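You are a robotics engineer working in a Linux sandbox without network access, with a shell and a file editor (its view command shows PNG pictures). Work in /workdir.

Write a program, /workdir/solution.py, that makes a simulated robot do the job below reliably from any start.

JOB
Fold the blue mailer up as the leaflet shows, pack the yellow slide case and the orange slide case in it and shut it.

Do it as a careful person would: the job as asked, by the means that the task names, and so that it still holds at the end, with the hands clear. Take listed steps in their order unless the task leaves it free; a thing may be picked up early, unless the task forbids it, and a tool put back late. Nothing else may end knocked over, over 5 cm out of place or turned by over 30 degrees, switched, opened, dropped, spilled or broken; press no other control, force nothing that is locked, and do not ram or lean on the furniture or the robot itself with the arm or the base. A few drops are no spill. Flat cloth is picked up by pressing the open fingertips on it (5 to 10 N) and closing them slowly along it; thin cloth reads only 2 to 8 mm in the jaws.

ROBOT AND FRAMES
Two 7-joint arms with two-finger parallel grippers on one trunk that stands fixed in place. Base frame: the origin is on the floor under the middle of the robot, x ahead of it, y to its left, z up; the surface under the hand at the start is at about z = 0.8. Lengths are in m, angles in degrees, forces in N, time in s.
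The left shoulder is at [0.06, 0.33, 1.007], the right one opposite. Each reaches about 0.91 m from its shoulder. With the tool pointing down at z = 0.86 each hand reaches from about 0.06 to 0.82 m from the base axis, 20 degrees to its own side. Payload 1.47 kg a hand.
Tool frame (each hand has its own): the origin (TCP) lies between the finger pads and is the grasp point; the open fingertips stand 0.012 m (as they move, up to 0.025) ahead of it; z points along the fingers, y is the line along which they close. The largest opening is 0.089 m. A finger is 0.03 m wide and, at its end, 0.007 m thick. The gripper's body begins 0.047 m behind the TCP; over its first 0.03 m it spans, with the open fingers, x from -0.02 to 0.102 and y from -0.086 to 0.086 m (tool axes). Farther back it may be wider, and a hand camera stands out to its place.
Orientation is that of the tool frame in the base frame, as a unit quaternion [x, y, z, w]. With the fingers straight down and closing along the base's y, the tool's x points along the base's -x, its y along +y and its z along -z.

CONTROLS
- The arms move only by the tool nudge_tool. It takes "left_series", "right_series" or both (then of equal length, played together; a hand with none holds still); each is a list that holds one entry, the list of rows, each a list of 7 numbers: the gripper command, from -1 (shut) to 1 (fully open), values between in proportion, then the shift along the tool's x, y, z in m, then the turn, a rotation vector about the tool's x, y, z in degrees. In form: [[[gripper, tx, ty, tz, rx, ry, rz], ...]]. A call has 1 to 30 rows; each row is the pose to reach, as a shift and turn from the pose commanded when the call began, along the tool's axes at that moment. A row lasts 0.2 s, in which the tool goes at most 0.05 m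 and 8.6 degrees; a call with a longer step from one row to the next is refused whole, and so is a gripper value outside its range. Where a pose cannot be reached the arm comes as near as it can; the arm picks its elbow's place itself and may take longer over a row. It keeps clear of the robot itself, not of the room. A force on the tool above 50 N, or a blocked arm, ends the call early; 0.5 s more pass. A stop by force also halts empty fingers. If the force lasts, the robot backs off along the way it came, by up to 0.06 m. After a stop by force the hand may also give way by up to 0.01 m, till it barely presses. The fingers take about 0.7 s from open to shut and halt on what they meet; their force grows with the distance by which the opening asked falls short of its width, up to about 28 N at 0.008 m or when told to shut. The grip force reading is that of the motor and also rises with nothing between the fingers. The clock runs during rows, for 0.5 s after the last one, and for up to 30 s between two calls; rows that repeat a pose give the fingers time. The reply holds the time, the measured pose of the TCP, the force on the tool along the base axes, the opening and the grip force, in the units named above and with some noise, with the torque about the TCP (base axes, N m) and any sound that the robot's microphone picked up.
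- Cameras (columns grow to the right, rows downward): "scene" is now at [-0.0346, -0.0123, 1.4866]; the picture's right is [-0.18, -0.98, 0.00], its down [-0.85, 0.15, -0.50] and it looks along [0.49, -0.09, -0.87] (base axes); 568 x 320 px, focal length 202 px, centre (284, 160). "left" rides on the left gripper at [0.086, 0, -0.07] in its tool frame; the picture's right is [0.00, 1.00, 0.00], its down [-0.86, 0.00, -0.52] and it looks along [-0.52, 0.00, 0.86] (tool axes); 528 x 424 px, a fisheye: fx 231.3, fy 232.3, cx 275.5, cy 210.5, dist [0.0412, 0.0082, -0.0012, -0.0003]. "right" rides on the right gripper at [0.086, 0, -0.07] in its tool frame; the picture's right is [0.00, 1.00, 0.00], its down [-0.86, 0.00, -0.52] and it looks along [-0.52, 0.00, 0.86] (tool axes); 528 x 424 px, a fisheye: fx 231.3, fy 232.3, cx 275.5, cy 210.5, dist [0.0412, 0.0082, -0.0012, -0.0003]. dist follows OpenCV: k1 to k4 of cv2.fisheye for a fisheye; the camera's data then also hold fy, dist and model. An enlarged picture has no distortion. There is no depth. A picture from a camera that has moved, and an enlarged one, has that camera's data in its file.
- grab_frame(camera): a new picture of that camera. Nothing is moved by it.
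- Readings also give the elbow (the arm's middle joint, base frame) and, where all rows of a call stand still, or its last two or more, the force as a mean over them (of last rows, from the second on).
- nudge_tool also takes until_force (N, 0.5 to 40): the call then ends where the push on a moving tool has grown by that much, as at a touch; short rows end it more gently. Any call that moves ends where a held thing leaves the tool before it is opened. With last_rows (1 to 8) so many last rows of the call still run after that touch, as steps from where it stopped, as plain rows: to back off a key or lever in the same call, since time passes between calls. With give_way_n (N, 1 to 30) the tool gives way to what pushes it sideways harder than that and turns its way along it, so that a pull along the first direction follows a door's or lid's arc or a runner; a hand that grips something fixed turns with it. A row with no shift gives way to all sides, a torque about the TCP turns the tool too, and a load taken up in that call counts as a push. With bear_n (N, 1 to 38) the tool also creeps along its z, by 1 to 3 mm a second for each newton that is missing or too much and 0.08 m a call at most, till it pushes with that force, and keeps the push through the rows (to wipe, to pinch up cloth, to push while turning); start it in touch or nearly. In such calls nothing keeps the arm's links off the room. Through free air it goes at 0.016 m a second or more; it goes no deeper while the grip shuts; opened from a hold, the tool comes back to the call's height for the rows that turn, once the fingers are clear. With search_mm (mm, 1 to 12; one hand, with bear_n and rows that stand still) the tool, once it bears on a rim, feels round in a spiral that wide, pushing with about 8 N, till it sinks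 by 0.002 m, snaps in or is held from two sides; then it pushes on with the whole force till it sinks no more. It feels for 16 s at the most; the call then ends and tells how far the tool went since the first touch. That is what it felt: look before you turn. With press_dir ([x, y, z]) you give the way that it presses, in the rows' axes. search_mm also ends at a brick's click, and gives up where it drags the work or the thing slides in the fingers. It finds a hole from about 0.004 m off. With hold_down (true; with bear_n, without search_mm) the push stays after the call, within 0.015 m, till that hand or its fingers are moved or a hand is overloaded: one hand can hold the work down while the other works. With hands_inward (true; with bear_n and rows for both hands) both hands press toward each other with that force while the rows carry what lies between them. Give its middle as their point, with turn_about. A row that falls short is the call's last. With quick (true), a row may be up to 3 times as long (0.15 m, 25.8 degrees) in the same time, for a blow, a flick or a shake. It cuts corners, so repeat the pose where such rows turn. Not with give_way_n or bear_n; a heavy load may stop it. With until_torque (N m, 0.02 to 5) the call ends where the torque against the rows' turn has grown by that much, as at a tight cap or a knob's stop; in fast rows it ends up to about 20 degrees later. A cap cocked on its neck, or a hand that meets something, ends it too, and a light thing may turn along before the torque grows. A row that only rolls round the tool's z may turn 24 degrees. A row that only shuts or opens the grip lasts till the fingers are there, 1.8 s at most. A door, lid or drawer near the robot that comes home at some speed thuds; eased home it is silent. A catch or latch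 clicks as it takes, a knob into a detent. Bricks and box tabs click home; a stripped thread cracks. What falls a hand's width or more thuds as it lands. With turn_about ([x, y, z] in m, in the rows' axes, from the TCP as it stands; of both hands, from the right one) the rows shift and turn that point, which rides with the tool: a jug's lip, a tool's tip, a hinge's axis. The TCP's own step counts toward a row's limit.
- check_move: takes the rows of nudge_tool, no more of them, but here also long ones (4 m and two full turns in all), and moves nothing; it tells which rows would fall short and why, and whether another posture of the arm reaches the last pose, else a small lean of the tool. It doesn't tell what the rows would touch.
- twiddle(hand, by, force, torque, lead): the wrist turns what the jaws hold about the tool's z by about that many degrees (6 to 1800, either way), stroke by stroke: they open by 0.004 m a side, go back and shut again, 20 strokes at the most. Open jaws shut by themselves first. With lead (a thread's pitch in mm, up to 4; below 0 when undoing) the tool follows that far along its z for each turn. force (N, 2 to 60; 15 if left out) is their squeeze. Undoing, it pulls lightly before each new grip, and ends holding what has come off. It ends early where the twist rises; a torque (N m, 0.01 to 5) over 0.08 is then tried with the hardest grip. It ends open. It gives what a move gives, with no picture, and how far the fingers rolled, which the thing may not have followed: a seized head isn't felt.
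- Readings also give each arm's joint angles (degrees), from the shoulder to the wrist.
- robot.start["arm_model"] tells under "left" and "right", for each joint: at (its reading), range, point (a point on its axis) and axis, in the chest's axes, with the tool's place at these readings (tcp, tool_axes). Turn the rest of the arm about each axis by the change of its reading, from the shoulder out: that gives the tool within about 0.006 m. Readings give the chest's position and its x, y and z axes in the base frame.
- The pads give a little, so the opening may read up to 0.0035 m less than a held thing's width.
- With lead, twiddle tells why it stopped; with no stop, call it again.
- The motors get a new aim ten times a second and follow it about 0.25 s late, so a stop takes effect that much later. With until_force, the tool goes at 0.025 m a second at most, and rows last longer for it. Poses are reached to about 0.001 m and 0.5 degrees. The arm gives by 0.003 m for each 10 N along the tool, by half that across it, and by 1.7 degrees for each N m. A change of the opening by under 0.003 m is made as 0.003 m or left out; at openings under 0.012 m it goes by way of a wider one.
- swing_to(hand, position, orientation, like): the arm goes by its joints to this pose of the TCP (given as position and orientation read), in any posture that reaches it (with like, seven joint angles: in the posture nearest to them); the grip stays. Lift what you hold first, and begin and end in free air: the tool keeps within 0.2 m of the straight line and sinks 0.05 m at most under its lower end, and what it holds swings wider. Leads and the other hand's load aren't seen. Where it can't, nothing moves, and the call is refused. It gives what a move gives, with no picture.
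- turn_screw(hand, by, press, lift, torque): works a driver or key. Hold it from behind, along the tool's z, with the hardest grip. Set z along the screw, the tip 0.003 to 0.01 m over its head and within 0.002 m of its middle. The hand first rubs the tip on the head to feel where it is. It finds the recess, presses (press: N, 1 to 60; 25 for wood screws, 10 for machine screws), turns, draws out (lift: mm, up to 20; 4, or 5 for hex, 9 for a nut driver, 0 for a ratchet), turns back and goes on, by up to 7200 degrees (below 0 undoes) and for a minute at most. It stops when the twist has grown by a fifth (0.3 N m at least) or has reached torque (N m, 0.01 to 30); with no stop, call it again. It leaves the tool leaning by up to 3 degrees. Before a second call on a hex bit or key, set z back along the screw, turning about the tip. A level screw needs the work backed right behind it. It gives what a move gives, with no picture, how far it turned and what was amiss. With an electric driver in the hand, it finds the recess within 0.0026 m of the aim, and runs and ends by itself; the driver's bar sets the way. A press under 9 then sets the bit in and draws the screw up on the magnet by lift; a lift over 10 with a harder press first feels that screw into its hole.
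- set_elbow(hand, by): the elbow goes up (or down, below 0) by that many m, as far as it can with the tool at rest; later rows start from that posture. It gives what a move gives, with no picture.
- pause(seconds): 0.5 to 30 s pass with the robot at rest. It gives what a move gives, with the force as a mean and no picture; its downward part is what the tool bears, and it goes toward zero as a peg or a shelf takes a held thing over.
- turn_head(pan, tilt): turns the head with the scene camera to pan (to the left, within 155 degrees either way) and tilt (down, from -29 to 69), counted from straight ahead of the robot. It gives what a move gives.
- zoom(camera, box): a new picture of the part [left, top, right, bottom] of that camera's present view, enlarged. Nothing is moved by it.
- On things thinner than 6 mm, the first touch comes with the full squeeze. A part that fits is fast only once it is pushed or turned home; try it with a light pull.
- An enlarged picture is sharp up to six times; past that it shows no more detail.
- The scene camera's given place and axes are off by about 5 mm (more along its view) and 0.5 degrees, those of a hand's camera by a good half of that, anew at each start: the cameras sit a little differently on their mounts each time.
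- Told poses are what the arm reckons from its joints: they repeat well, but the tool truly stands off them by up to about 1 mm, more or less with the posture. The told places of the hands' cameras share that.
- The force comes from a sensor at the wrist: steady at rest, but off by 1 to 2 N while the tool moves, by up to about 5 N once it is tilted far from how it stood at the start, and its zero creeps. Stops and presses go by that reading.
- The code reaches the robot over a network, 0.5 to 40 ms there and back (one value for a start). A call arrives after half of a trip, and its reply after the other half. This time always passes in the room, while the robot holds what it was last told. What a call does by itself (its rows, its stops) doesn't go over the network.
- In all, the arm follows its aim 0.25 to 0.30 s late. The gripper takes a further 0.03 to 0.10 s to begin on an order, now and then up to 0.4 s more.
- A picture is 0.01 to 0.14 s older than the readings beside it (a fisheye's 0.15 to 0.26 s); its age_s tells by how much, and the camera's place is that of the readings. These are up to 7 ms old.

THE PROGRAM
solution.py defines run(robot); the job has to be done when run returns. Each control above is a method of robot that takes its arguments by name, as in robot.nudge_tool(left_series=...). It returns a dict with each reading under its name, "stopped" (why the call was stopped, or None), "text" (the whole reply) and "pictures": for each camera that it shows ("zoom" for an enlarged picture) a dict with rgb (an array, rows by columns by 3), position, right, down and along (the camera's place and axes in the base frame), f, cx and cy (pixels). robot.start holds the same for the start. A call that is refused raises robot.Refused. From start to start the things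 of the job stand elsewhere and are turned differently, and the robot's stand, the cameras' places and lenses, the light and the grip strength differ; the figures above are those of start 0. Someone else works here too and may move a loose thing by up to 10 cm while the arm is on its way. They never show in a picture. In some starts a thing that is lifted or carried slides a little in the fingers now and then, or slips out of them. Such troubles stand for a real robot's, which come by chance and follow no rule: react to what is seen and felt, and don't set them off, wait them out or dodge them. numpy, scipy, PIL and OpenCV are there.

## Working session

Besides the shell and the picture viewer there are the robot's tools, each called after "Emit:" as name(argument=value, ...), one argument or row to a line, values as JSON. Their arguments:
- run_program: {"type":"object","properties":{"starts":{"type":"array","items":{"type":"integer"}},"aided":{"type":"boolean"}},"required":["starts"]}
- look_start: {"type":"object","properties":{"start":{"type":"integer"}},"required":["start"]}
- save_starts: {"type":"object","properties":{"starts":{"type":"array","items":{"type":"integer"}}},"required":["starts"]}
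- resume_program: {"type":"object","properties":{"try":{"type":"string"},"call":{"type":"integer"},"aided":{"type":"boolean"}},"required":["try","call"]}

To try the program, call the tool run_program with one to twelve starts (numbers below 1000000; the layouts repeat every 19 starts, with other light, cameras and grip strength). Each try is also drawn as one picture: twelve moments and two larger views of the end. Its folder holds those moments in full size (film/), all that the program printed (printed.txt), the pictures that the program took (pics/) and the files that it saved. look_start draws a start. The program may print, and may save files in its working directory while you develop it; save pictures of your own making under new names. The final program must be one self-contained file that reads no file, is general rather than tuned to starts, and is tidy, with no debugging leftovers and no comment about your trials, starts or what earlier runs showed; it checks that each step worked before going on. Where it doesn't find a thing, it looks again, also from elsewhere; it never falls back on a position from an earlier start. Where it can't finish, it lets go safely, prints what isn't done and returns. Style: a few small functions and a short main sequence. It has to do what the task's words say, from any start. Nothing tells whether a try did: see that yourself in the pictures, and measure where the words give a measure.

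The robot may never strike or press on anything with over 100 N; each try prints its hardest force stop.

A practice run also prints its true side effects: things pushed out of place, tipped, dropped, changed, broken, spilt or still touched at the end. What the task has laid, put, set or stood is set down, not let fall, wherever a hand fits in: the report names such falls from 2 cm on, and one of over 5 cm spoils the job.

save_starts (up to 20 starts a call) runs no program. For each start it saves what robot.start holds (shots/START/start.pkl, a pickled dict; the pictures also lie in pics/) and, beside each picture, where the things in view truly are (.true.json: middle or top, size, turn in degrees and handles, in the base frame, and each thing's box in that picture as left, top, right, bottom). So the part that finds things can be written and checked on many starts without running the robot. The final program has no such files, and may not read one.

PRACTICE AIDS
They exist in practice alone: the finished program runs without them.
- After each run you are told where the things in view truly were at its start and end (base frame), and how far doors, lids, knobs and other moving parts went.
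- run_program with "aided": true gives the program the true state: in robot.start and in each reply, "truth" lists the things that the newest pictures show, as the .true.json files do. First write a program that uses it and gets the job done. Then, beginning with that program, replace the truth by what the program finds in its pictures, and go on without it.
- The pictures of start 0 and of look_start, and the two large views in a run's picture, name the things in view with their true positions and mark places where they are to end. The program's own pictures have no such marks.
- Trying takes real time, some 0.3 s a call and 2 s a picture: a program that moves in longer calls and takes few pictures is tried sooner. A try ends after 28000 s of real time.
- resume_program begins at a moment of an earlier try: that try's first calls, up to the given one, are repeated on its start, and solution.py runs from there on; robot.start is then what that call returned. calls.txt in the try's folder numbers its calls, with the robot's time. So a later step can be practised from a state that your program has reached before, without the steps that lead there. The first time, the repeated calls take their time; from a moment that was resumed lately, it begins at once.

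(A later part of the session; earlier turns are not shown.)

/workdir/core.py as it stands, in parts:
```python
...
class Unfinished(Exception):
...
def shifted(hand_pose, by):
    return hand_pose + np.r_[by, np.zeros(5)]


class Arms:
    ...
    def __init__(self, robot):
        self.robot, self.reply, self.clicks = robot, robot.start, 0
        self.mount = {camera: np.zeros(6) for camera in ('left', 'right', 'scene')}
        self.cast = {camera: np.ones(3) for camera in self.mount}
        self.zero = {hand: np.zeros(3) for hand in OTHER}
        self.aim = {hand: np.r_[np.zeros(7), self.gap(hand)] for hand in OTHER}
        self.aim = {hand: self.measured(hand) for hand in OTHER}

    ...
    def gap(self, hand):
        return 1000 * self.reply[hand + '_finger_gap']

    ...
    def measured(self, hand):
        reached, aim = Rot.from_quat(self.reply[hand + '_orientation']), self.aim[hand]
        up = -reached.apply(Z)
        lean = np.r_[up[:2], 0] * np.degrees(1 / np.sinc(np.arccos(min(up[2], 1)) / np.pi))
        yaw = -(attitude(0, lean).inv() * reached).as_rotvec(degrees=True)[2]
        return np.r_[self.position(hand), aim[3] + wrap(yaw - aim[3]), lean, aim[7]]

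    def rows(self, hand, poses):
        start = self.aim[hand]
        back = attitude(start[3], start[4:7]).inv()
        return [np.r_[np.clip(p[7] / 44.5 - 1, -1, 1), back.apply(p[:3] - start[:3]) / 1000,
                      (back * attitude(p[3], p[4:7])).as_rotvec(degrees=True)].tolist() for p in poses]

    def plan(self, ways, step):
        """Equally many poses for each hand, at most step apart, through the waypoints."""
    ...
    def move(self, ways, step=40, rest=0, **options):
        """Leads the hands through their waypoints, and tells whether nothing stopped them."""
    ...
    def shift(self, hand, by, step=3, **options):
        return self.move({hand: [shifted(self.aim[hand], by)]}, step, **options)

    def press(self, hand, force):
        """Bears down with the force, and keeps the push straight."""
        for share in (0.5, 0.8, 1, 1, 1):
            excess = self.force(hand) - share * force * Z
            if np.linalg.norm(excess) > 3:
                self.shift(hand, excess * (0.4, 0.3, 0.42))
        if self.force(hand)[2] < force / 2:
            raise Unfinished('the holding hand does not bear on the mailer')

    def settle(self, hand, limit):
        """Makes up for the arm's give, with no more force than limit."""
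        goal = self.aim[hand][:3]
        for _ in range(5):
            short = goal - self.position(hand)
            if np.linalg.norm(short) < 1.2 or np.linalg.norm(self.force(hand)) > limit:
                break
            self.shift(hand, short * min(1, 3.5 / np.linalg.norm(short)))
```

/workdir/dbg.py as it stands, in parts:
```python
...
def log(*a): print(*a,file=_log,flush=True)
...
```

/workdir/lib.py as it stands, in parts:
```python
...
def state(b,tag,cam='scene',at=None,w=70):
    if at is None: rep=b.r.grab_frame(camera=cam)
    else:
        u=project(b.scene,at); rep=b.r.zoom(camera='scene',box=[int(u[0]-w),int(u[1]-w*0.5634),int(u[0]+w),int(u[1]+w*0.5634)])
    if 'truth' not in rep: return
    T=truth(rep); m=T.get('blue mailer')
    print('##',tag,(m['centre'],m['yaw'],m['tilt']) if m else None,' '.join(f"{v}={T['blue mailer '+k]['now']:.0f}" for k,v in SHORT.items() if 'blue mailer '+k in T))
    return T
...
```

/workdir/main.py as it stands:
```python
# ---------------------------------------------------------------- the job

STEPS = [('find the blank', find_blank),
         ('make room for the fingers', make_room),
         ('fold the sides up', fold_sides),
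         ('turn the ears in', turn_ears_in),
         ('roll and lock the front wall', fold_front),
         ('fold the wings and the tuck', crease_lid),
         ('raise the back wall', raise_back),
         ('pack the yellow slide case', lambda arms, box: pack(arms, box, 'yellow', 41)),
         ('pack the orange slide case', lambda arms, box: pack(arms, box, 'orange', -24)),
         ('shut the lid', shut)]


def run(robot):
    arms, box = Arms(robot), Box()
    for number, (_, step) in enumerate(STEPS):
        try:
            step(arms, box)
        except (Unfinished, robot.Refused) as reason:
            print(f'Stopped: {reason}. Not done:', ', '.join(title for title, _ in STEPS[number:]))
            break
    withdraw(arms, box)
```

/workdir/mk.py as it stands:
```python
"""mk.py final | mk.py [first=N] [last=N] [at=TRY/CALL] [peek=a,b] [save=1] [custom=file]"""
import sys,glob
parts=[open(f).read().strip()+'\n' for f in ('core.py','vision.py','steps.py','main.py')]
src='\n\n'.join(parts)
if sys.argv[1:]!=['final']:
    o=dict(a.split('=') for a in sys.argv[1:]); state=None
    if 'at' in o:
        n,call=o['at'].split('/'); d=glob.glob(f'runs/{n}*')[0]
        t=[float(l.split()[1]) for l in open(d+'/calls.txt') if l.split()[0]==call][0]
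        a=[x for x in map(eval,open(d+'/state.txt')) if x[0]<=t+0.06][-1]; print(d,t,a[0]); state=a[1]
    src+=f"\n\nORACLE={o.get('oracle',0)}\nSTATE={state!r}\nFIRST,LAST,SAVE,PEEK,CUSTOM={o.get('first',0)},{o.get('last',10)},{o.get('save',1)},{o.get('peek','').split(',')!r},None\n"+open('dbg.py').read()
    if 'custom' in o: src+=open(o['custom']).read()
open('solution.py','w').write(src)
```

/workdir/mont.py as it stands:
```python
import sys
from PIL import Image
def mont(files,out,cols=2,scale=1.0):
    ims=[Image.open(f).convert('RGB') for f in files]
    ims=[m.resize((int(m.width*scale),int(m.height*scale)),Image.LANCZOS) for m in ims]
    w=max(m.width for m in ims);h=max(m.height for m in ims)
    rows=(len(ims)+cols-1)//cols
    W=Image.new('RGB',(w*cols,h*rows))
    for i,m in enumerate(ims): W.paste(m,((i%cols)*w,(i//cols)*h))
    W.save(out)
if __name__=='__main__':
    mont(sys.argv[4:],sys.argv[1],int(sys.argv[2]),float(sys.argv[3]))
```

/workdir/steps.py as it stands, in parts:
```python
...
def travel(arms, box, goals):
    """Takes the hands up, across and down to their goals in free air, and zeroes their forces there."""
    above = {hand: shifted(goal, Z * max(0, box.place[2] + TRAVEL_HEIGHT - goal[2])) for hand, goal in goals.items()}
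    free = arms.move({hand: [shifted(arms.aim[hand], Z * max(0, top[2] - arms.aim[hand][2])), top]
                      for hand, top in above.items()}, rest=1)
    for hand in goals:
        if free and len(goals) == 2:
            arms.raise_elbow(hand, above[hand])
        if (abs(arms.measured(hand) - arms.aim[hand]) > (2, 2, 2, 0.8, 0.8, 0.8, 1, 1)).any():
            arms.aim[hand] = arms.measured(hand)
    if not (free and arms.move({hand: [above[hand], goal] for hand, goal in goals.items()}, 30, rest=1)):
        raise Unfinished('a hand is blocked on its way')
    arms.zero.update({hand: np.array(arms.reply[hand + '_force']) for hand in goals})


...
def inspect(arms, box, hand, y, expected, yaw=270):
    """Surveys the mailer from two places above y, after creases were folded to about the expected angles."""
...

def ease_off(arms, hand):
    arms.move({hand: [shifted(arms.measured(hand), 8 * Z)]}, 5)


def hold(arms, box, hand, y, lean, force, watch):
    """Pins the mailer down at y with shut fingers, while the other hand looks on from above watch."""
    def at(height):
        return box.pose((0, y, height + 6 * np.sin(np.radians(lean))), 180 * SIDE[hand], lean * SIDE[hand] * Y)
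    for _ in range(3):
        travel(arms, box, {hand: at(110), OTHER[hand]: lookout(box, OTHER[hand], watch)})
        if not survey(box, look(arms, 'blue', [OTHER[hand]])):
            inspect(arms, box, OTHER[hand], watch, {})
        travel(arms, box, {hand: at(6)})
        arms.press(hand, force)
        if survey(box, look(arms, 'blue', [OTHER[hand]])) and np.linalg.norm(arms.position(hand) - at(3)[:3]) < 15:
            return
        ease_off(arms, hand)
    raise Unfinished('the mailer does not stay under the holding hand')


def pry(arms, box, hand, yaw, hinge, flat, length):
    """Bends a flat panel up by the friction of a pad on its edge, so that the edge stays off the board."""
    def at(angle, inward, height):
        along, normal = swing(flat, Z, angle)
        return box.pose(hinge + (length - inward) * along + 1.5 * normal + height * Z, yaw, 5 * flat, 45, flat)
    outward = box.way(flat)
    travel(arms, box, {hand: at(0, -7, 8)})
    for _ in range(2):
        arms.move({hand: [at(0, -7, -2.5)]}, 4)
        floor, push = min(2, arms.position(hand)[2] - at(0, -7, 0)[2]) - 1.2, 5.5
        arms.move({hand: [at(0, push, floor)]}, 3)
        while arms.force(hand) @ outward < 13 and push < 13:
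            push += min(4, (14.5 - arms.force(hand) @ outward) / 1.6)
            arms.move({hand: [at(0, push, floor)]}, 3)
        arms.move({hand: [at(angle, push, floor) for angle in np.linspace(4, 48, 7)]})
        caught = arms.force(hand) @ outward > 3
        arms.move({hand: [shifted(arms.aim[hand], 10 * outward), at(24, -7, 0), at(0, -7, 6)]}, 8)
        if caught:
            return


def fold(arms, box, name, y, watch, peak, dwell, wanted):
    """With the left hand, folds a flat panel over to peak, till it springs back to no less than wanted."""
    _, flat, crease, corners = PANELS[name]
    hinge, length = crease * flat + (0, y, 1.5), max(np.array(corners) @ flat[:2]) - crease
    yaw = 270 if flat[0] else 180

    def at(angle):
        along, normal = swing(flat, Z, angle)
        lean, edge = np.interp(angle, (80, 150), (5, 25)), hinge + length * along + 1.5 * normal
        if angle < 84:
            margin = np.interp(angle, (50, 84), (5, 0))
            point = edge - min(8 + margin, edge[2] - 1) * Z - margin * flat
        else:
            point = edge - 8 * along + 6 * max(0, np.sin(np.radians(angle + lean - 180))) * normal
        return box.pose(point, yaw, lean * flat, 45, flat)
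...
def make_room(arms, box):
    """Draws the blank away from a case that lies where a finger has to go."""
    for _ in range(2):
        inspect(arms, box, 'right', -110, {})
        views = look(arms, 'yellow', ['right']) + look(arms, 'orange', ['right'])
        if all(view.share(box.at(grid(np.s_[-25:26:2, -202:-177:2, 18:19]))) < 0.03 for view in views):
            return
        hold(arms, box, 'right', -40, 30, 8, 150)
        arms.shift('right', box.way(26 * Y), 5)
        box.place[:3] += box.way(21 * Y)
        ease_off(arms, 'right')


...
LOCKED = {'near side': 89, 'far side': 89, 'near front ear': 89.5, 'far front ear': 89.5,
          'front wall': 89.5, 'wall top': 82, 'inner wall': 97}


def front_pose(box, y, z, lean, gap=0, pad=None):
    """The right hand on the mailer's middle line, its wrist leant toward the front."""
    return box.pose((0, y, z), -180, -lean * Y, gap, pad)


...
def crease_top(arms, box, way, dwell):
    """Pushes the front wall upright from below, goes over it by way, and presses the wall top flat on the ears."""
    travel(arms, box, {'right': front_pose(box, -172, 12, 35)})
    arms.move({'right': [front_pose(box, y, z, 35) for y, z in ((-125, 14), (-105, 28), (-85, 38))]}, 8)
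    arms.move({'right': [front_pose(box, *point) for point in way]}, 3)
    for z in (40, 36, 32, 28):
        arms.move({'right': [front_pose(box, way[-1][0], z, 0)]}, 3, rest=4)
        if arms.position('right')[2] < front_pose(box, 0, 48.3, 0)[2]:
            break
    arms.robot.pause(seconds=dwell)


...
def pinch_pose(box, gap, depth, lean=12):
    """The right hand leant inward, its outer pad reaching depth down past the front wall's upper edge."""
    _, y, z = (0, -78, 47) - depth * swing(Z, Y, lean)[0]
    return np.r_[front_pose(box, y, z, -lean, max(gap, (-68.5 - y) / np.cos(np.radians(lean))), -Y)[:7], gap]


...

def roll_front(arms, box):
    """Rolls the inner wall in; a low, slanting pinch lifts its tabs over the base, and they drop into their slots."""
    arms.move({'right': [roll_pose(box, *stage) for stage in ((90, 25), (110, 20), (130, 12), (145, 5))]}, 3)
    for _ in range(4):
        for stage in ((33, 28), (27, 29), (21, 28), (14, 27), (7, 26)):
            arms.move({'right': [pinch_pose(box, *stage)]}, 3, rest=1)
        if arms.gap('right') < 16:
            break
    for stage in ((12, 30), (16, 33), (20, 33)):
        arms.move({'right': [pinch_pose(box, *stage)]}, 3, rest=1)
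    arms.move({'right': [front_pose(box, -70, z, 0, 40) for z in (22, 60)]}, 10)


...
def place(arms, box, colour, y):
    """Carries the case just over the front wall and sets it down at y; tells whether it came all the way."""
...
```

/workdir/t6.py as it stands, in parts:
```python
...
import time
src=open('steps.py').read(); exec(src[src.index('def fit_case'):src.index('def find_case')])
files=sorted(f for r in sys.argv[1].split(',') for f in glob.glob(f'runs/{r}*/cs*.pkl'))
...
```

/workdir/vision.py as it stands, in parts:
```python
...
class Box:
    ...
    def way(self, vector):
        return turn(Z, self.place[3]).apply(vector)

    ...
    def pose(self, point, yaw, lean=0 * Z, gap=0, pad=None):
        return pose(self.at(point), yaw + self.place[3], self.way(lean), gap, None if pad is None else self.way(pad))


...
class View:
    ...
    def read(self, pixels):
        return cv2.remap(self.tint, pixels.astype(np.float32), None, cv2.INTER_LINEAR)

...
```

Emit:
resume_program(
  try="048_start115",
  call=142,
  aided=true,
)

```text
start 115: the program ran to its end; ended at 334 s after 96 calls; force stops 0; side effects: slide mailer is still touched; slide mailer inner is still touched; picture: runs/050_start115/film.png
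truly, at the start (base frame, m): blue mailer middle [0.317, 0.115, 0.816], turned 0.0 degrees; yellow slide case middle [0.235, -0.147, 0.824], turned -84.0 degrees; blue mailer inside top [0.317, 0.117, 0.818], turned 0.0 degrees; orange slide case middle [0.385, -0.133, 0.824], turned -15.0 degrees; mailer leaflet middle [0.58, 0.145, 0.933], turned -90.0 degrees; blue mailer right back ear middle [0.415, 0.214, 0.816], turned to 0.0 degrees (shut 90.0, open 0.0); blue mailer right side middle [0.416, 0.116, 0.816], turned to 0.0 degrees (shut 90.0, open 0.0); blue mailer back wall middle [0.316, 0.215, 0.816], turned to -0.0 degrees (shut 90.0, open 0.0); blue mailer right lid wing middle [0.405, 0.312, 0.816], turned to 0.0 degrees (shut 90.0, open 0.0); packing board middle [0.317, 0.142, 0.807], turned -90.0 degrees; blue mailer lid middle [0.316, 0.309, 0.816], turned to 0.0 degrees (shut 90.0, open 0.0); blue mailer right front ear middle [0.416, 0.014, 0.816], turned to -0.0 degrees (shut 90.0, open 0.0); blue mailer left back ear middle [0.217, 0.214, 0.816], turned to 0.0 degrees (shut 90.0, open 0.0); blue mailer front wall middle [0.317, 0.016, 0.816], turned to -0.0 degrees (shut 90.0, open 0.0); blue mailer left side middle [0.217, 0.115, 0.816], turned to 0.0 degrees (shut 90.0, open 0.0); blue mailer left lid wing middle [0.227, 0.311, 0.816], turned to 0.0 degrees (shut 90.0, open 0.0)
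truly, at the end (base frame, m): blue mailer middle [0.317, 0.117, 0.816], turned 0.0 degrees; yellow slide case middle [0.235, -0.147, 0.824], turned -84.0 degrees; blue mailer inside top [0.317, 0.119, 0.818], turned 0.0 degrees; orange slide case middle [0.385, -0.132, 0.824], turned -15.0 degrees; blue mailer inner wall middle [0.316, -0.007, 0.873], turned to 11.4 degrees (shut 90.0, open 0.0); blue mailer wall top middle [0.316, 0.006, 0.851], turned to 3.2 degrees (shut 90.0, open 0.0); blue mailer back wall middle [0.317, 0.216, 0.817], turned to 0.8 degrees (shut 90.0, open 0.0); packing board middle [0.317, 0.142, 0.807], turned -90.0 degrees; blue mailer front wall middle [0.316, 0.025, 0.833], turned to 45.3 degrees (shut 90.0, open 0.0); blue mailer left back ear middle [0.263, 0.192, 0.842], turned to 86.0 degrees (shut 90.0, open 0.0); blue mailer right back ear middle [0.371, 0.192, 0.842], turned to 85.3 degrees (shut 90.0, open 0.0); blue mailer left front ear middle [0.265, 0.041, 0.843], turned to 84.8 degrees (shut 90.0, open 0.0); blue mailer right front ear middle [0.368, 0.041, 0.843], turned to 84.9 degrees (shut 90.0, open 0.0); blue mailer left side middle [0.237, 0.117, 0.839], turned to 82.2 degrees (shut 90.0, open 0.0); blue mailer right side middle [0.396, 0.117, 0.839], turned to 82.4 degrees (shut 90.0, open 0.0); blue mailer lid middle [0.317, 0.31, 0.817], turned to -0.7 degrees (shut 90.0, open 0.0)
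truly, parts that move: blue mailer right back ear turns from 90 (shut) to 0 (open) degrees: 0 at the start, 0 to 85.4 on the way, 85.3 at the end; blue mailer right side turns from 90 (shut) to 0 (open) degrees: 0 at the start, 0 to 82.8 on the way, 82.4 at the end; blue mailer back wall turns from 90 (shut) to 0 (open) degrees: -0 at the start, -0 to 0.9 on the way, 0.8 at the end; blue mailer right lid wing turns from 90 (shut) to 0 (open) degrees: 0 at the start, 0 to 0 on the way, 0 at the end; blue mailer lid turns from 90 (shut) to 0 (open) degrees: 0 at the start, -0.7 to 0 on the way, -0.7 at the end; blue mailer right front ear turns from 90 (shut) to 0 (open) degrees: -0 at the start, -0 to 98.6 on the way, 84.9 at the end; blue mailer left back ear turns from 90 (shut) to 0 (open) degrees: 0 at the start, 0 to 86.1 on the way, 86 at the end; blue mailer front wall turns from 90 (shut) to 0 (open) degrees: -0 at the start, -0 to 91.4 on the way, 45.3 at the end
all done 334.2
```

```bash
cd /workdir && tr '\n' '~' < runs/050_start115/log.txt | sed 's/~ *peek/ |/g; s/~\([0-9.]* [TF]\)/ :: \1/g; s/  */ /g' | tr '~' '\n' | cut -c1-220
```

```text
== probe 275.0 [ 48 -31 -40 170 33 30 -17] [ 42 -15 -4 161 68 28 -21]
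 278.2 probe r e=-0.0,-0.2,0.0 F=0.3,-1.9,-1.2 g=0.0/22 :: 0 True [-1.4, 0.2, 31.9] | [316. 116. 0.] FS=83 NS=82 FBE=85 NBE=86 FFE=89 NFE=89 FRW=88 WT=3 IW=11
 279.3 probe r e=-0.4,-0.8,-0.6 F=-0.7,-1.4,-2.4 g=0.0/23 :: 41 True [-1.2, 0.6, 31.2] | [316. 116. 0.] FRW=88
 280.3 probe r e=0.5,-0.4,-0.2 F=0.3,-1.9,-0.7 g=0.0/23 :: 44 True [-0.9, 0.7, 31.3] | [316. 117. 0.] 
 281.6 probe r e=0.5,-0.3,0.0 F=0.4,-1.4,-1.0 g=0.0/23 :: 50 True [-1.1, 0.5, 31.3] | [316. 117. 0.] 
 283.0 probe r e=-0.3,-0.3,0.2 F=-0.1,-1.1,-0.8 g=0.0/23 :: 60 True [-1.0, 0.7, 31.3] | [316. 117. 0.] FRW=86
 285.5 probe r e=-0.9,-0.3,0.4 F=-1.3,-1.3,1.7 g=0.0/23 
 287.7 probe r e=0.5,-0.7,0.1 F=0.9,-1.7,-0.3 g=0.0/22 :: 1.5 True [-1.0, 0.8, 31.5] | [317. 117. 0.] FRW=90
 288.7 probe r e=-0.2,-0.6,-0.6 F=0.7,-2.0,-2.4 g=0.0/23 :: 41 True [-1.3, 0.6, 31.5] | [317. 117. 0.] 
 289.8 probe r e=0.4,-1.1,0.3 F=0.7,-1.2,-0.6 g=0.0/22 :: 44 True [-1.3, 0.7, 31.2] | [317. 117. 0.] 
 291.0 probe r e=-0.0,-0.3,-0.1 F=-0.1,-1.2,-0.9 g=0.0/22 :: 50 True [-1.2, 1.1, 31.0] | [317. 117. 0.] 
 293.3 probe r e=-0.1,-0.3,-0.8 F=-0.6,-1.4,0.3 g=0.0/23 :: 60 True [-1.5, 0.6, 31.7] | [317. 117. 0.] FRW=88
 295.7 probe r e=-0.1,-0.6,0.1 F=-1.0,-1.5,2.0 g=0.0/22 
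 297.9 probe r e=0.7,-1.1,-1.0 F=-0.2,-3.9,-1.0 g=0.0/22 :: 3 True [-1.4, 1.2, 31.5] | [317. 117. 0.] FFE=94 NFE=94 FRW=91
 298.9 probe r e=0.6,-0.8,-0.7 F=-0.1,-2.5,-1.2 g=0.0/23 :: 41 True [-1.2, 1.4, 31.3] | [317. 117. 0.] FFE=91 NFE=91
 300.0 probe r e=0.4,-0.5,-0.6 F=0.1,-2.3,-1.0 g=0.0/23 :: 44 True [-1.4, 1.3, 31.2] | [317. 117. 0.] 
 301.4 probe r e=0.1,-0.9,-0.7 F=-0.2,-1.3,-0.1 g=0.0/22 :: 50 True [-1.4, 1.1, 31.3] | [317. 117. 0.] FFE=90 NFE=90 FRW=90
 302.8 probe r e=0.3,-0.5,-0.4 F=-0.5,-1.4,-0.3 g=0.0/22 :: 60 True [-1.4, 1.0, 31.5] | [317. 117. 0.] 
 305.5 probe r e=-0.1,-0.8,0.0 F=-1.2,-1.7,2.0 g=0.0/23 
 307.6 probe r e=-0.2,-2.1,-2.9 F=0.6,-5.0,-2.9 g=0.0/23 :: 4.5 True [-1.5, 1.7, 31.7] | [317. 117. 0.] FFE=96 NFE=96 FRW=91
 308.7 probe r e=-0.3,-1.9,-1.9 F=0.2,-4.6,-2.2 g=0.0/22 :: 41 True [-1.6, 2.0, 31.1] | [317. 117. 0.] FFE=99 NFE=98
 309.8 probe r e=-0.4,-1.3,-2.3 F=0.5,-3.7,-2.9 g=0.0/23 :: 44 True [-1.6, 1.9, 31.5] | [317. 117. 0.] WT=4
 311.0 probe r e=-0.2,-0.7,-1.3 F=-0.6,-2.8,-1.5 g=0.0/23 :: 50 True [-1.5, 1.8, 31.4] | [317. 117. 0.] FFE=96 NFE=96
 312.4 probe r e=0.5,-0.5,-0.3 F=0.1,-1.0,0.1 g=0.0/22 :: 60 True [-1.3, 2.1, 31.4] | [317. 117. 0.] FFE=90 NFE=90 FRW=90
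 315.1 probe r e=-0.3,-0.5,0.0 F=-1.5,-2.2,2.3 g=0.0/23 
 317.3 probe r e=0.4,-0.6,-0.5 F=0.5,-1.4,-0.9 g=0.0/23 :: 0 True [-1.5, 2.0, 31.5] | [317. 117. 0.] FRW=88 WT=3
 318.3 probe r e=-0.1,-0.9,-0.7 F=0.6,-1.0,-0.9 g=0.0/23 :: 41 True [-1.3, 2.1, 31.3] | [317. 117. 0.] 
 319.4 probe r e=0.5,-0.3,-1.0 F=-0.5,-1.4,-0.3 g=0.0/23 :: 44 True [-1.3, 1.9, 31.4] | [317. 117. 0.] 
 320.6 probe r e=0.2,-0.8,-0.8 F=0.0,-1.1,-0.5 g=0.0/23 :: 50 True [-1.1, 1.9, 31.4] | [317. 117. 0.] FRW=86
 322.1 probe r e=0.1,-0.6,-0.4 F=-0.5,-0.7,-0.2 g=0.0/23 :: 60 True [-1.0, 1.9, 31.2] | [317. 117. 0.] 
 324.5 probe r e=-0.1,-0.3,0.0 F=-1.1,-2.3,2.3 g=0.0/23 
 326.7 probe r e=-0.1,-1.0,-1.1 F=-1.0,-2.9,-0.4 g=0.0/22 :: 3 True [-0.4, 1.9, 29.0] | [317. 117. 0.] FFE=90 NFE=90 FRW=91
 327.8 probe r e=0.3,-1.2,-1.5 F=-0.1,-2.9,-2.0 g=0.0/23 :: 41 True [-0.5, 2.5, 28.8] | [317. 117. 0.] 
 328.8 probe r e=0.3,-0.3,-1.1 F=-0.1,-1.7,-0.9 g=0.0/22 :: 44 True [-0.4, 2.7, 28.6] | [317. 117. 0.] 
 330.1 probe r e=-0.5,-0.7,-1.1 F=0.3,-1.3,-0.3 g=0.0/22 :: 50 True [-0.7, 2.8, 28.6] | [317. 117. 0.] NFE=90
 331.5 probe r e=0.3,-0.7,-0.5 F=0.0,-0.9,0.4 g=0.0/23 :: 60 True [-0.5, 2.6, 28.9] | [317. 117. 0.] FFE=89 FRW=88
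 334.2 probe r e=0.0,-1.4,-0.3 F=-1.0,-1.5,1.9 g=0.0/23 
all done 334.2
```

```bash
cd /workdir && grep -n -A12 "sv10" runs/048_start115/log.txt | cut -c1-200; python - <<'E'
import numpy as np
np.set_printoptions(precision=1,suppress=True,linewidth=200)
for l in open('/workdir/runs/048_start115/state.txt'):
    t,s=eval(l)
    if 262<t<290: print(t,np.array(s['aim']['left']),np.array(s['aim']['right']),np.array(s['place']))
E
ls runs/048_start115/pics | sed -n 1,200p | grep png | awk 'NR>30 && NR<50' | tr '\n' ' '; grep -n "press l" runs/048_start115/log.txt | tail -2
```

```text
70:   sv10 t=264 [106, 99] [ 1.   1.4 -0.5] FRW=27/29 IW=16/11  5.4s
71-    278.4 crease_top r e=0.0,0.0,0.0 F=0.5,-1.1,-1.0 g=0.0/23 STOP
72-      peek  [316. 127.   0.] FFE=86 NFE=86 FRW=73
73-    284.4 crease_top r e=1.7,2.7,8.7 F=-1.9,-2.7,15.2 g=0.0/23 
74-      peek  [317. 128.   0.] FFE=106 NFE=105 FRW=92 WT=23 IW=24
75-    286.3 crease_top r e=2.7,1.7,9.3 F=-0.9,-3.6,16.3 g=0.0/22 
76-      peek  [317. 128.   0.] FS=82 NS=81 FFE=123 NFE=120 FRW=94 WT=32 IW=18
77-    288.1 crease_top r e=2.9,3.1,12.0 F=-1.7,-3.9,20.1 g=0.0/23 
78-      peek  [317. 128.   0.] FS=81 NS=78 FFE=136 NFE=125 FRW=95 WT=35 IW=17
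79-    297.1 straddle_front r e=-0.2,-0.1,0.3 F=-0.8,-1.6,1.7 g=64.8/0 
80-      peek  [317. 129.   0.] FS=76 NS=73 FFE=107 NFE=103 FRW=94 WT=23 IW=13
81-    300.9 roll_front r e=1.1,3.2,6.6 F=-0.7,1.2,9.7 g=29.3/3 
82-      peek  [317. 128.   0.] NS=75 FFE=100 NFE=102 FRW=91 WT=36 IW=22
262.7 [309.4 178.2 827.6 179.7   0.2  35.    0.    0. ] [ 385.6   -4.5  949.6 -270.4    0.     0.     0.     0. ] [316.4 116.  814.6  -0.4]
263.8 [309.4 178.2 827.6 179.7   0.2  35.    0.    0. ] [ 385.6   -4.5  949.6 -270.4    0.     0.     0.     0. ] [316.4 116.  814.6  -0.4]
273.2 [309.4 178.2 827.6 179.7   0.2  35.    0.    0. ] [ 315.4  -68.9  949.6 -180.5   -0.3  -35.     0.     0. ] [317.  117.4 814.6  -0.5]
275.0 [309.4 178.2 827.6 179.7   0.2  35.    0.    0. ] [ 315.4  -68.9  847.1 -180.5   -0.3  -35.     0.     0. ] [317.  117.4 814.6  -0.5]
278.4 [317.3 179.6 840.8 179.8  -0.9  35.6   0.    0. ] [ 316.    15.6  871.1 -180.5   -0.3  -34.8    0.     0. ] [317.  117.4 814.6  -0.5]
284.4 [317.3 179.6 840.8 179.8  -0.9  35.6   0.    0. ] [ 316.4   48.4  884.6 -180.5    0.     0.     0.     0. ] [317.  117.4 814.6  -0.5]
286.3 [317.3 179.6 840.8 179.8  -0.9  35.6   0.    0. ] [ 316.4   48.4  879.6 -180.5    0.     0.     0.     0. ] [317.  117.4 814.6  -0.5]
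288.1 [317.3 179.6 840.8 179.8  -0.9  35.6   0.    0. ] [ 316.4   48.4  875.6 -180.5    0.     0.     0.     0. ] [317.  117.4 814.6  -0.5]
174_left.png 175_right.png 177_left.png 178_right.png 180_left.png 181_right.png 183_left.png 184_right.png 188_left.png 189_right.png 191_left.png 192_right.png 194_left.png 195_right.png 197_left.png 198_right.png 200_left.png 201_right.png 203_left.png 54:    194.4 press l e=5.7,0.1,11.5 F=-4.8,-0.1,29.5 g=0.0/22 
55:    195.2 press l e=7.5,0.1,12.5 F=-1.3,-1.6,29.9 g=0.0/22 
```

```bash
cd /workdir; ls runs/047_start119/pics | grep png | tr '\n' ' '; grep -n grab runs/047_start119/calls.txt | awk -F: '{print NR": "$2}' | awk '$3>250 && $3<360' | tr '\n' ';'
```

```text
000_left.png 000_right.png 000_scene.png 001_left.png 002_right.png 003_scene.png 006_left.png 007_right.png 011_left.png 012_right.png 016_left.png 017_right.png 024_right.png 028_right.png 029_right.png 030_right.png 036_left.png 046_left.png 067_left.png 071_left.png 094_left.png 098_left.png 115_left.png 118_left.png 123_right.png 132_right.png 148_right.png 151_right.png 165_right.png 168_right.png 207_right.png 210_right.png 221_left.png 230_left.png 250_left.png 253_left.png 270_left.png 273_left.png 287_left.png 290_left.png 296_left.png 304_left.png 315_right.png 318_right.png 322_right.png 325_right.png 328_right.png 331_right.png 337_right.png 346_right.png 349_right.png 352_right.png 355_right.png 358_right.png 365_right.png 372_right.png 375_right.png 378_right.png 381_right.png 384_right.png 387_right.png 391_right.png 394_right.png 397_right.png 400_right.png 403_right.png 406_right.png 409_right.png 412_right.png 26: 135 256.2 s grab_frame;27: 138 258.7 s grab_frame;28: 173 321.3 s grab_frame;29: 176 323.9 s grab_frame;30: 186 345.1 s grab_frame;31: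 194 356.6 s grab_frame;
```

```bash
cd /workdir && P=runs/047_start119/pics; python mont.py m.png 2 1.0 $P/168_right.png $P/207_right.png $P/210_right.png $P/221_left.png
```

```text
(no output)
```

View /workdir/m.png

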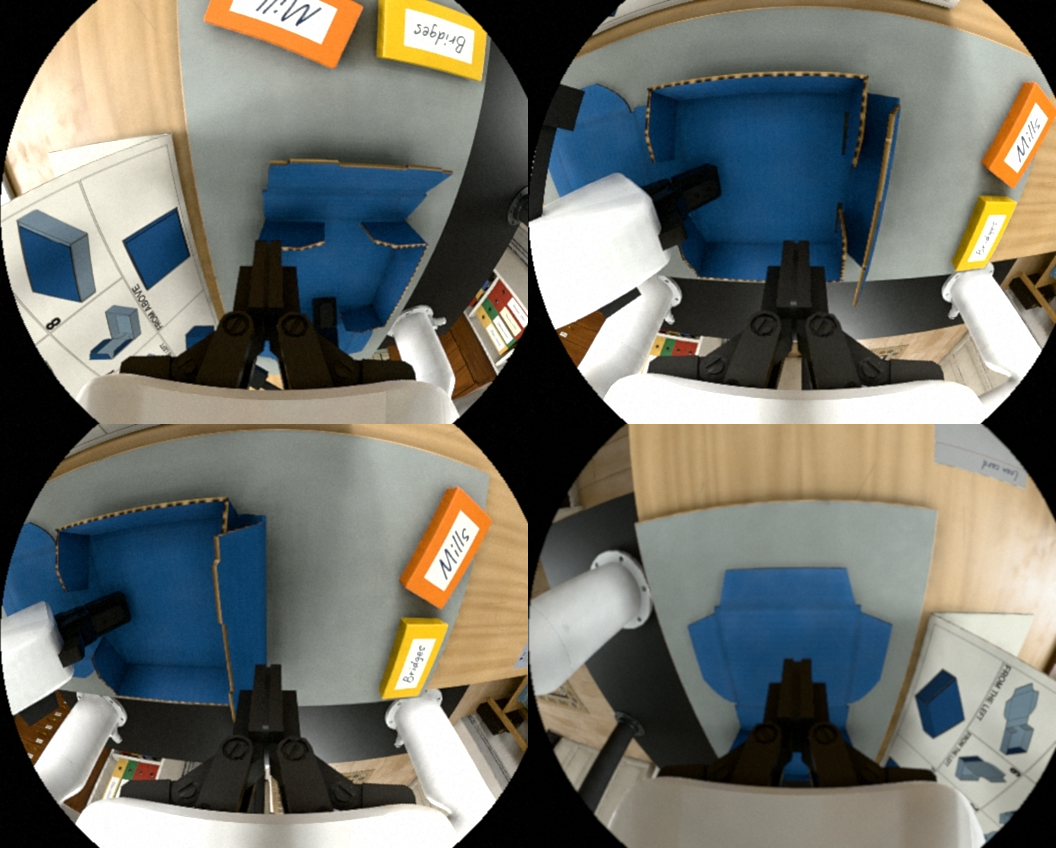

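```bash
cd /workdir && cat > exp.py <<'E'
def probe(arms, box):
    flat=-X; hinge=np.array([-72,226,1.5])
    def pr(dx,z,lean): return box.pose((-115.5+dx,226,z),270,np.array(lean,float),45,flat)
    def chk(tag,poses):
        path=arms.plan({'left':poses},40)['left']
        r=arms.robot.r.check_move(left_series=[arms.rows('left',path)])
        log(tag,len(path),r['text'][:420].replace('\n',' / '))
    log(arms.reply['left_joint angles'],arms.reply['left_elbow'],box.place)
    for dx in (10,0,-10,-20):
        chk(f'pry dx={dx}',[pr(dx,135,(-5,0,0)),pr(dx,-2,(-5,0,0))])
    for lean in ((0,0,0),(-5,10,0),(-5,20,0)):
        chk(f'pry dx=-20 {lean}',[pr(-20,135,lean),pr(-20,-2,lean)])
    for lean in ((-25,0,0),(-15,0,0),(-25,15,0)):
        chk(f'fold {lean}',[pr(0,135,(-5,0,0)),pr(0,-2,(-5,0,0)),pr(40,30,(-5,0,0)),pr(65,20,lean)])
    travel(arms,box,{'left':pr(0,8,(-5,0,0))})
    log(arms.reply['left_joint angles'],arms.reply['left_elbow'])
    for dx in (-5,-10,-15,-20,-30):
        arms.move({'left':[pr(dx,8,(-5,0,0))]},5); log(dx,arms.reply['left_joint angles'],arms.reply['left_elbow'])
CUSTOM=[('probe',probe)]
E
python mk.py at=048_start115/311 custom=exp.py
```

```text
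runs/048_start115 433.6 433.6
```

Emit:
resume_program(
  try="048_start115",
  call=311,
  aided=true,
)

```text
start 115: the program ran to its end; ended at 442 s after 17 calls; force stops 1, the hardest at 50 N; side effects: slide mailer lid is still touched; picture: runs/051_start115/film.png
truly, at the start (base frame, m): blue mailer middle [0.317, 0.115, 0.816], turned 0.0 degrees; yellow slide case middle [0.235, -0.147, 0.824], turned -84.0 degrees; blue mailer inside top [0.317, 0.117, 0.818], turned 0.0 degrees; orange slide case middle [0.385, -0.133, 0.824], turned -15.0 degrees; mailer leaflet middle [0.58, 0.145, 0.933], turned -90.0 degrees; blue mailer right back ear middle [0.415, 0.214, 0.816], turned to 0.0 degrees (shut 90.0, open 0.0); blue mailer right side middle [0.416, 0.116, 0.816], turned to 0.0 degrees (shut 90.0, open 0.0); blue mailer back wall middle [0.316, 0.215, 0.816], turned to -0.0 degrees (shut 90.0, open 0.0); blue mailer right lid wing middle [0.405, 0.312, 0.816], turned to 0.0 degrees (shut 90.0, open 0.0); packing board middle [0.317, 0.142, 0.807], turned -90.0 degrees; blue mailer lid middle [0.316, 0.309, 0.816], turned to 0.0 degrees (shut 90.0, open 0.0); blue mailer right front ear middle [0.416, 0.014, 0.816], turned to -0.0 degrees (shut 90.0, open 0.0); blue mailer left back ear middle [0.217, 0.214, 0.816], turned to 0.0 degrees (shut 90.0, open 0.0); blue mailer front wall middle [0.317, 0.016, 0.816], turned to -0.0 degrees (shut 90.0, open 0.0); blue mailer left side middle [0.217, 0.115, 0.816], turned to 0.0 degrees (shut 90.0, open 0.0); blue mailer left lid wing middle [0.227, 0.311, 0.816], turned to 0.0 degrees (shut 90.0, open 0.0)
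truly, at the end (base frame, m): blue mailer middle [0.317, 0.126, 0.816], turned -1.0 degrees; yellow slide case middle [0.235, -0.147, 0.824], turned -84.0 degrees; blue mailer inside top [0.317, 0.127, 0.818], turned -1.0 degrees; orange slide case middle [0.385, -0.132, 0.824], turned -15.0 degrees; blue mailer lid middle [0.32, 0.319, 0.816], turned to 0.0 degrees (shut 90.0, open 0.0); blue mailer left lid wing middle [0.231, 0.323, 0.817], turned to 0.1 degrees (shut 90.0, open 0.0); blue mailer back wall middle [0.318, 0.225, 0.816], turned to -0.0 degrees (shut 90.0, open 0.0); blue mailer right back ear middle [0.37, 0.2, 0.839], turned to 85.1 degrees (shut 90.0, open 0.0); blue mailer left back ear middle [0.266, 0.201, 0.839], turned to 85.8 degrees (shut 90.0, open 0.0); blue mailer right lid wing middle [0.409, 0.32, 0.816], turned to 0.1 degrees (shut 90.0, open 0.0); blue mailer lid flap middle [0.321, 0.408, 0.816], turned to 0.0 degrees (shut 90.0, open 0.0); packing board middle [0.317, 0.143, 0.807], turned -90.0 degrees; blue mailer right side middle [0.394, 0.124, 0.839], turned to 88.8 degrees (shut 90.0, open 0.0); blue mailer left side middle [0.24, 0.127, 0.839], turned to 88.8 degrees (shut 90.0, open 0.0); blue mailer inner wall middle [0.316, 0.056, 0.84], turned to 98.2 degrees (shut 90.0, open 0.0); blue mailer wall top middle [0.316, 0.052, 0.862], turned to 80.7 degrees (shut 90.0, open 0.0)
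truly, parts that move: blue mailer right back ear turns from 90 (shut) to 0 (open) degrees: 0 at the start, 0 to 85.4 on the way, 85.1 at the end; blue mailer right side turns from 90 (shut) to 0 (open) degrees: 0 at the start, 0 to 91.1 on the way, 88.8 at the end; blue mailer back wall turns from 90 (shut) to 0 (open) degrees: -0 at the start, -0 to 0.9 on the way, -0 at the end; blue mailer right lid wing turns from 90 (shut) to 0 (open) degrees: 0 at the start, 0 to 0.1 on the way, 0.1 at the end; blue mailer lid turns from 90 (shut) to 0 (open) degrees: 0 at the start, -0.2 to 0 on the way, 0 at the end; blue mailer right front ear turns from 90 (shut) to 0 (open) degrees: -0 at the start, -0 to 136.1 on the way, 90.9 at the end; blue mailer left back ear turns from 90 (shut) to 0 (open) degrees: 0 at the start, 0 to 86.1 on the way, 85.8 at the end; blue mailer front wall turns from 90 (shut) to 0 (open) degrees: -0 at the start, -0 to 97.7 on the way, 90.6 at the end
all done 442.1
```

```bash
cd /workdir && cut -c1-460 runs/051_start115/log.txt
```

```text
== probe 433.6 [-12 -40  -5 154  -4  66  74] [ 62  32   6 107  36  14  34]
[-11.7, -39.5, -5.2, 153.7, -3.9, 65.6, 74.4] [-0.0839, 0.3052, 1.2661] [317.62616046 122.79702876 814.58492856  -1.05969828]
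pry dx=10 7 every row is in reach
pry dx=0 7 every row is in reach
pry dx=-10 8 left hand would fall short: row 8 (row 8: joint 2, 4 at its end (1 is at the shoulder); short by 0.012 m and 0.0 degrees; another posture of the arm reaches the last pose)
pry dx=-20 8 left hand would fall short: row 8 (row 8: joint 2, 4 at its end (1 is at the shoulder); short by 0.022 m and 0.0 degrees; another posture of the arm reaches the last pose)
pry dx=-20 (0, 0, 0) 8 every row is in reach
pry dx=-20 (-5, 10, 0) 8 left hand would fall short: row 8 (row 8: joint 2, 4 at its end (1 is at the shoulder); short by 0.009 m and 0.0 degrees; another posture of the arm reaches the last pose)
pry dx=-20 (-5, 20, 0) 8 every row is in reach
fold (-25, 0, 0) 12 left hand would fall short: row 12 (row 12: joint 2, 4 at its end (1 is at the shoulder); short by 0.004 m and 7.0 degrees; another posture of the arm reaches the last pose)
fold (-15, 0, 0) 11 every row is in reach
fold (-25, 15, 0) 12 left hand would fall short: row 12 (row 12: joint 2, 4 at its end (1 is at the shoulder); short by 0.003 m and 5.0 degrees; another posture of the arm reaches the last pose)
[35.9, -105.0, -55.2, 181.0, -58.0, 100.6, 125.0] [-0.15, 0.5358, 0.9599]
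    438.5 probe l e=-0.3,-1.0,-0.4 F=0.0,-0.3,-0.8 g=44.4/0 
-5 [39.3, -113.6, -57.4, 181.1, -60.4, 109.2, 128.0] [-0.1291, 0.5409, 0.9162]
    439.4 probe l e=1.4,-1.0,1.1 F=-0.5,0.2,-0.7 g=44.4/0 
-10 [39.9, -115.7, -56.6, 181.2, -59.8, 111.3, 128.5] [-0.124, 0.541, 0.9061]
    440.2 probe l e=6.4,-1.0,1.1 F=-0.5,-0.1,-0.4 g=44.4/0 
-15 [39.9, -115.7, -56.7, 181.2, -59.8, 111.3, 128.5] [-0.124, 0.541, 0.9061]
    441.4 probe l e=7.9,0.1,2.6 F=-0.9,-0.3,-0.1 g=44.4/0 
-20 [39.7, -115.8, -55.5, 181.1, -58.4, 111.9, 128.3] [-0.125, 0.5401, 0.9058]
    442.1 probe l e=18.0,0.0,2.6 F=-0.6,-0.1,-0.2 g=44.4/0 
-30 [39.7, -115.8, -55.5, 181.1, -58.4, 111.9, 128.3] [-0.125, 0.5401, 0.9058]
all done 442.1
```

```bash
cd /workdir && python - <<'E'
s=open('core.py').read()
s=s.replace("""        self.robot, self.reply, self.clicks = robot, robot.start, 0
""","""        self.robot, self.reply, self.clicks, self.bearing = robot, robot.start, 0, {}
""")
s=s.replace("""        \"\"\"Bears down with the force, and keeps the push straight.\"\"\"
""","""        \"\"\"Bears down with the force, and keeps the push straight.\"\"\"
        self.bearing = {hand: force}
""")
s=s.replace("""    def settle(self, hand, limit):""","""    def keep_hold(self):
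        for hand, force in self.bearing.items():
            if self.force(hand)[2] < force / 2:
                self.press(hand, force)

    def ease_off(self, hand):
        self.bearing = {}
        self.move({hand: [shifted(self.measured(hand), 8 * Z)]}, 5)

    def settle(self, hand, limit):""")
open('core.py','w').write(s)

s=open('steps.py').read()
s=s.replace("""def ease_off(arms, hand):
    arms.move({hand: [shifted(arms.measured(hand), 8 * Z)]}, 5)


""","")
import re
s=re.sub(r"ease_off\(arms, ([^)]+)\)",r"arms.ease_off(\1)",s)
s=s.replace("""zeroes their forces there.\"\"\"
""","""zeroes their forces there.\"\"\"
    arms.keep_hold()
""")
s=s.replace("""def pry(arms,""","""def drag(arms, box, hand, by):
    \"\"\"Slides the mailer under the holding hand, which lags a little, and lets go of it.\"\"\"
    arms.press(hand, 8)
    arms.shift(hand, by * (1 + 5 / np.linalg.norm(by)), 5)
    box.place[:3] += by
    arms.ease_off(hand)


def pry(arms,""",1)
s=s.replace("""        arms.shift('right', box.way(26 * Y), 5)
        box.place[:3] += box.way(21 * Y)
        arms.ease_off('right')
""","""        drag(arms, box, 'right', box.way(21 * Y))
""")
s=s.replace("""    yaw = 270 if flat[0] else 180
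""","""    yaw, steepest = 270 if flat[0] else 180, 25 if 'side' in name else 14
""")
s=s.replace("np.interp(angle, (80, 150), (5, 25))","np.interp(angle, (80, 150), (5, steepest))")
s=s.replace("""    travel(arms, box, {'right': front_pose(box, -172, 12, 35)})
    arms.move({'right': [front_pose(box, y, z, 35) for y, z in ((-125, 14), (-105, 28), (-85, 38))]}, 8)
    arms.move({'right': [front_pose(box, *point) for point in way]}, 3)
""","""    for _ in range(3):
        travel(arms, box, {'right': front_pose(box, -172, 12, 35)})
        push = [front_pose(box, y, z, 35) for y, z in ((-125, 14), (-105, 28), (-86.5, 38))]
        if arms.move({'right': push}, 8) and arms.move({'right': [front_pose(box, *point) for point in way]}, 3):
            break
        inspect(arms, box, 'right', -120, {'front wall': 45})
    else:
        raise Unfinished('the front wall jams')
""")
s=s.replace("""    for stage in ((12, 30), (16, 33), (20, 33)):
        arms.move({'right': [pinch_pose(box, *stage)]}, 3, rest=1)
    arms.move({'right': [front_pose(box, -70, z, 0, 40) for z in (22, 60)]}, 10)
""","""    doubled = 10 < arms.gap('right') < 16
    for stage in ((12, 30), (16, 33), (20, 33)):
        arms.move({'right': [pinch_pose(box, *stage)]}, 3, rest=1)
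    arms.move({'right': [front_pose(box, -70, z, 0, 40) for z in (22, 60)]}, 10)
    return doubled
""")
s=s.replace("""    \"\"\"Rolls the inner wall in; a low, slanting pinch lifts its tabs over the base, and they drop into their slots.\"\"\"
""","""    \"\"\"Rolls the inner wall in; a low, slanting pinch lifts its tabs over the base, and they drop into their slots.

    Tells whether the fingers closed on both walls lying together.
    \"\"\"
""")
s=s.replace("""        roll_front(arms, box)
        box.angles.update(LOCKED)
        inspect(arms, box, 'right', -30, {'front wall': 89}, 180)
        if box.angles['front wall'] > 70:
""","""        doubled = roll_front(arms, box)
        box.angles.update(LOCKED)
        inspect(arms, box, 'right', -30, {'front wall': 89} if doubled else SPRUNG, 180)
        if doubled and box.angles['front wall'] > 70:
""")
s=s.replace("""'front wall': 89.5, 'wall top': 82, 'inner wall': 97}
""","""'front wall': 89.5, 'wall top': 82, 'inner wall': 97}
SPRUNG = {'front wall': 55, 'wall top': 40, 'inner wall': 40}
""")
s=s.replace("""    arms.ease_off('left')
    hold(arms, box, 'right', 168, 30, 32, 290)
""","""    if box.place[0] < 336:  # The left arm cannot fold up tightly enough to reach a wing just below its shoulder.
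        drag(arms, box, 'left', min(24, 341 - box.place[0]) * X)
    arms.ease_off('left')
    hold(arms, box, 'right', 168, 30, 32, 290)
""")
open('steps.py','w').write(s)
E
diff old/steps_047.py steps.py | grep '^>' | cut -c1-130; awk 'length>120 {print FILENAME": "FNR": "length}' core.py vision.py steps.py main.py
```

```text
>     arms.keep_hold()
>         arms.ease_off(hand)
> def drag(arms, box, hand, by):
>     """Slides the mailer under the holding hand, which lags a little, and lets go of it."""
>     arms.press(hand, 8)
>     arms.shift(hand, by * (1 + 5 / np.linalg.norm(by)), 5)
>     box.place[:3] += by
>     arms.ease_off(hand)
> 
> 
>     yaw, steepest = 270 if flat[0] else 180, 25 if 'side' in name else 14
>         lean, edge = np.interp(angle, (80, 150), (5, steepest)), hinge + length * along + 1.5 * normal
>         drag(arms, box, 'right', box.way(21 * Y))
>     arms.ease_off('right')
> SPRUNG = {'front wall': 55, 'wall top': 40, 'inner wall': 40}
>     for _ in range(3):
>         travel(arms, box, {'right': front_pose(box, -172, 12, 35)})
>         push = [front_pose(box, y, z, 35) for y, z in ((-125, 14), (-105, 28), (-86.5, 38))]
>         if arms.move({'right': push}, 8) and arms.move({'right': [front_pose(box, *point) for point in way]}, 3):
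>             break
>         inspect(arms, box, 'right', -120, {'front wall': 45})
>     else:
>         raise Unfinished('the front wall jams')
>     """Rolls the inner wall in; a low, slanting pinch lifts its tabs over the base, and they drop into their slots.
> 
>     Tells whether the fingers closed on both walls lying together.
>     """
>     doubled = 10 < arms.gap('right') < 16
>     return doubled
>         doubled = roll_front(arms, box)
>         inspect(arms, box, 'right', -30, {'front wall': 89} if doubled else SPRUNG, 180)
>         if doubled and box.angles['front wall'] > 70:
>     if box.place[0] < 336:  # The left arm cannot fold up tightly enough to reach a wing just below its shoulder.
>         drag(arms, box, 'left', min(24, 341 - box.place[0]) * X)
>     arms.ease_off('left')
>         arms.ease_off('right')
>         arms.ease_off('right')
```

```bash
cd /workdir && sed -i "s/    arms.press(hand, 8)/    arms.press(hand, 10)/; s/hold(arms, box, 'right', -40, 30, 8, 150)/hold(arms, box, 'right', -40, 30, 10, 150)/" steps.py && python mk.py save=0 && python -c "import ast;ast.parse(open('solution.py').read())"
```

```text
(no output)
```

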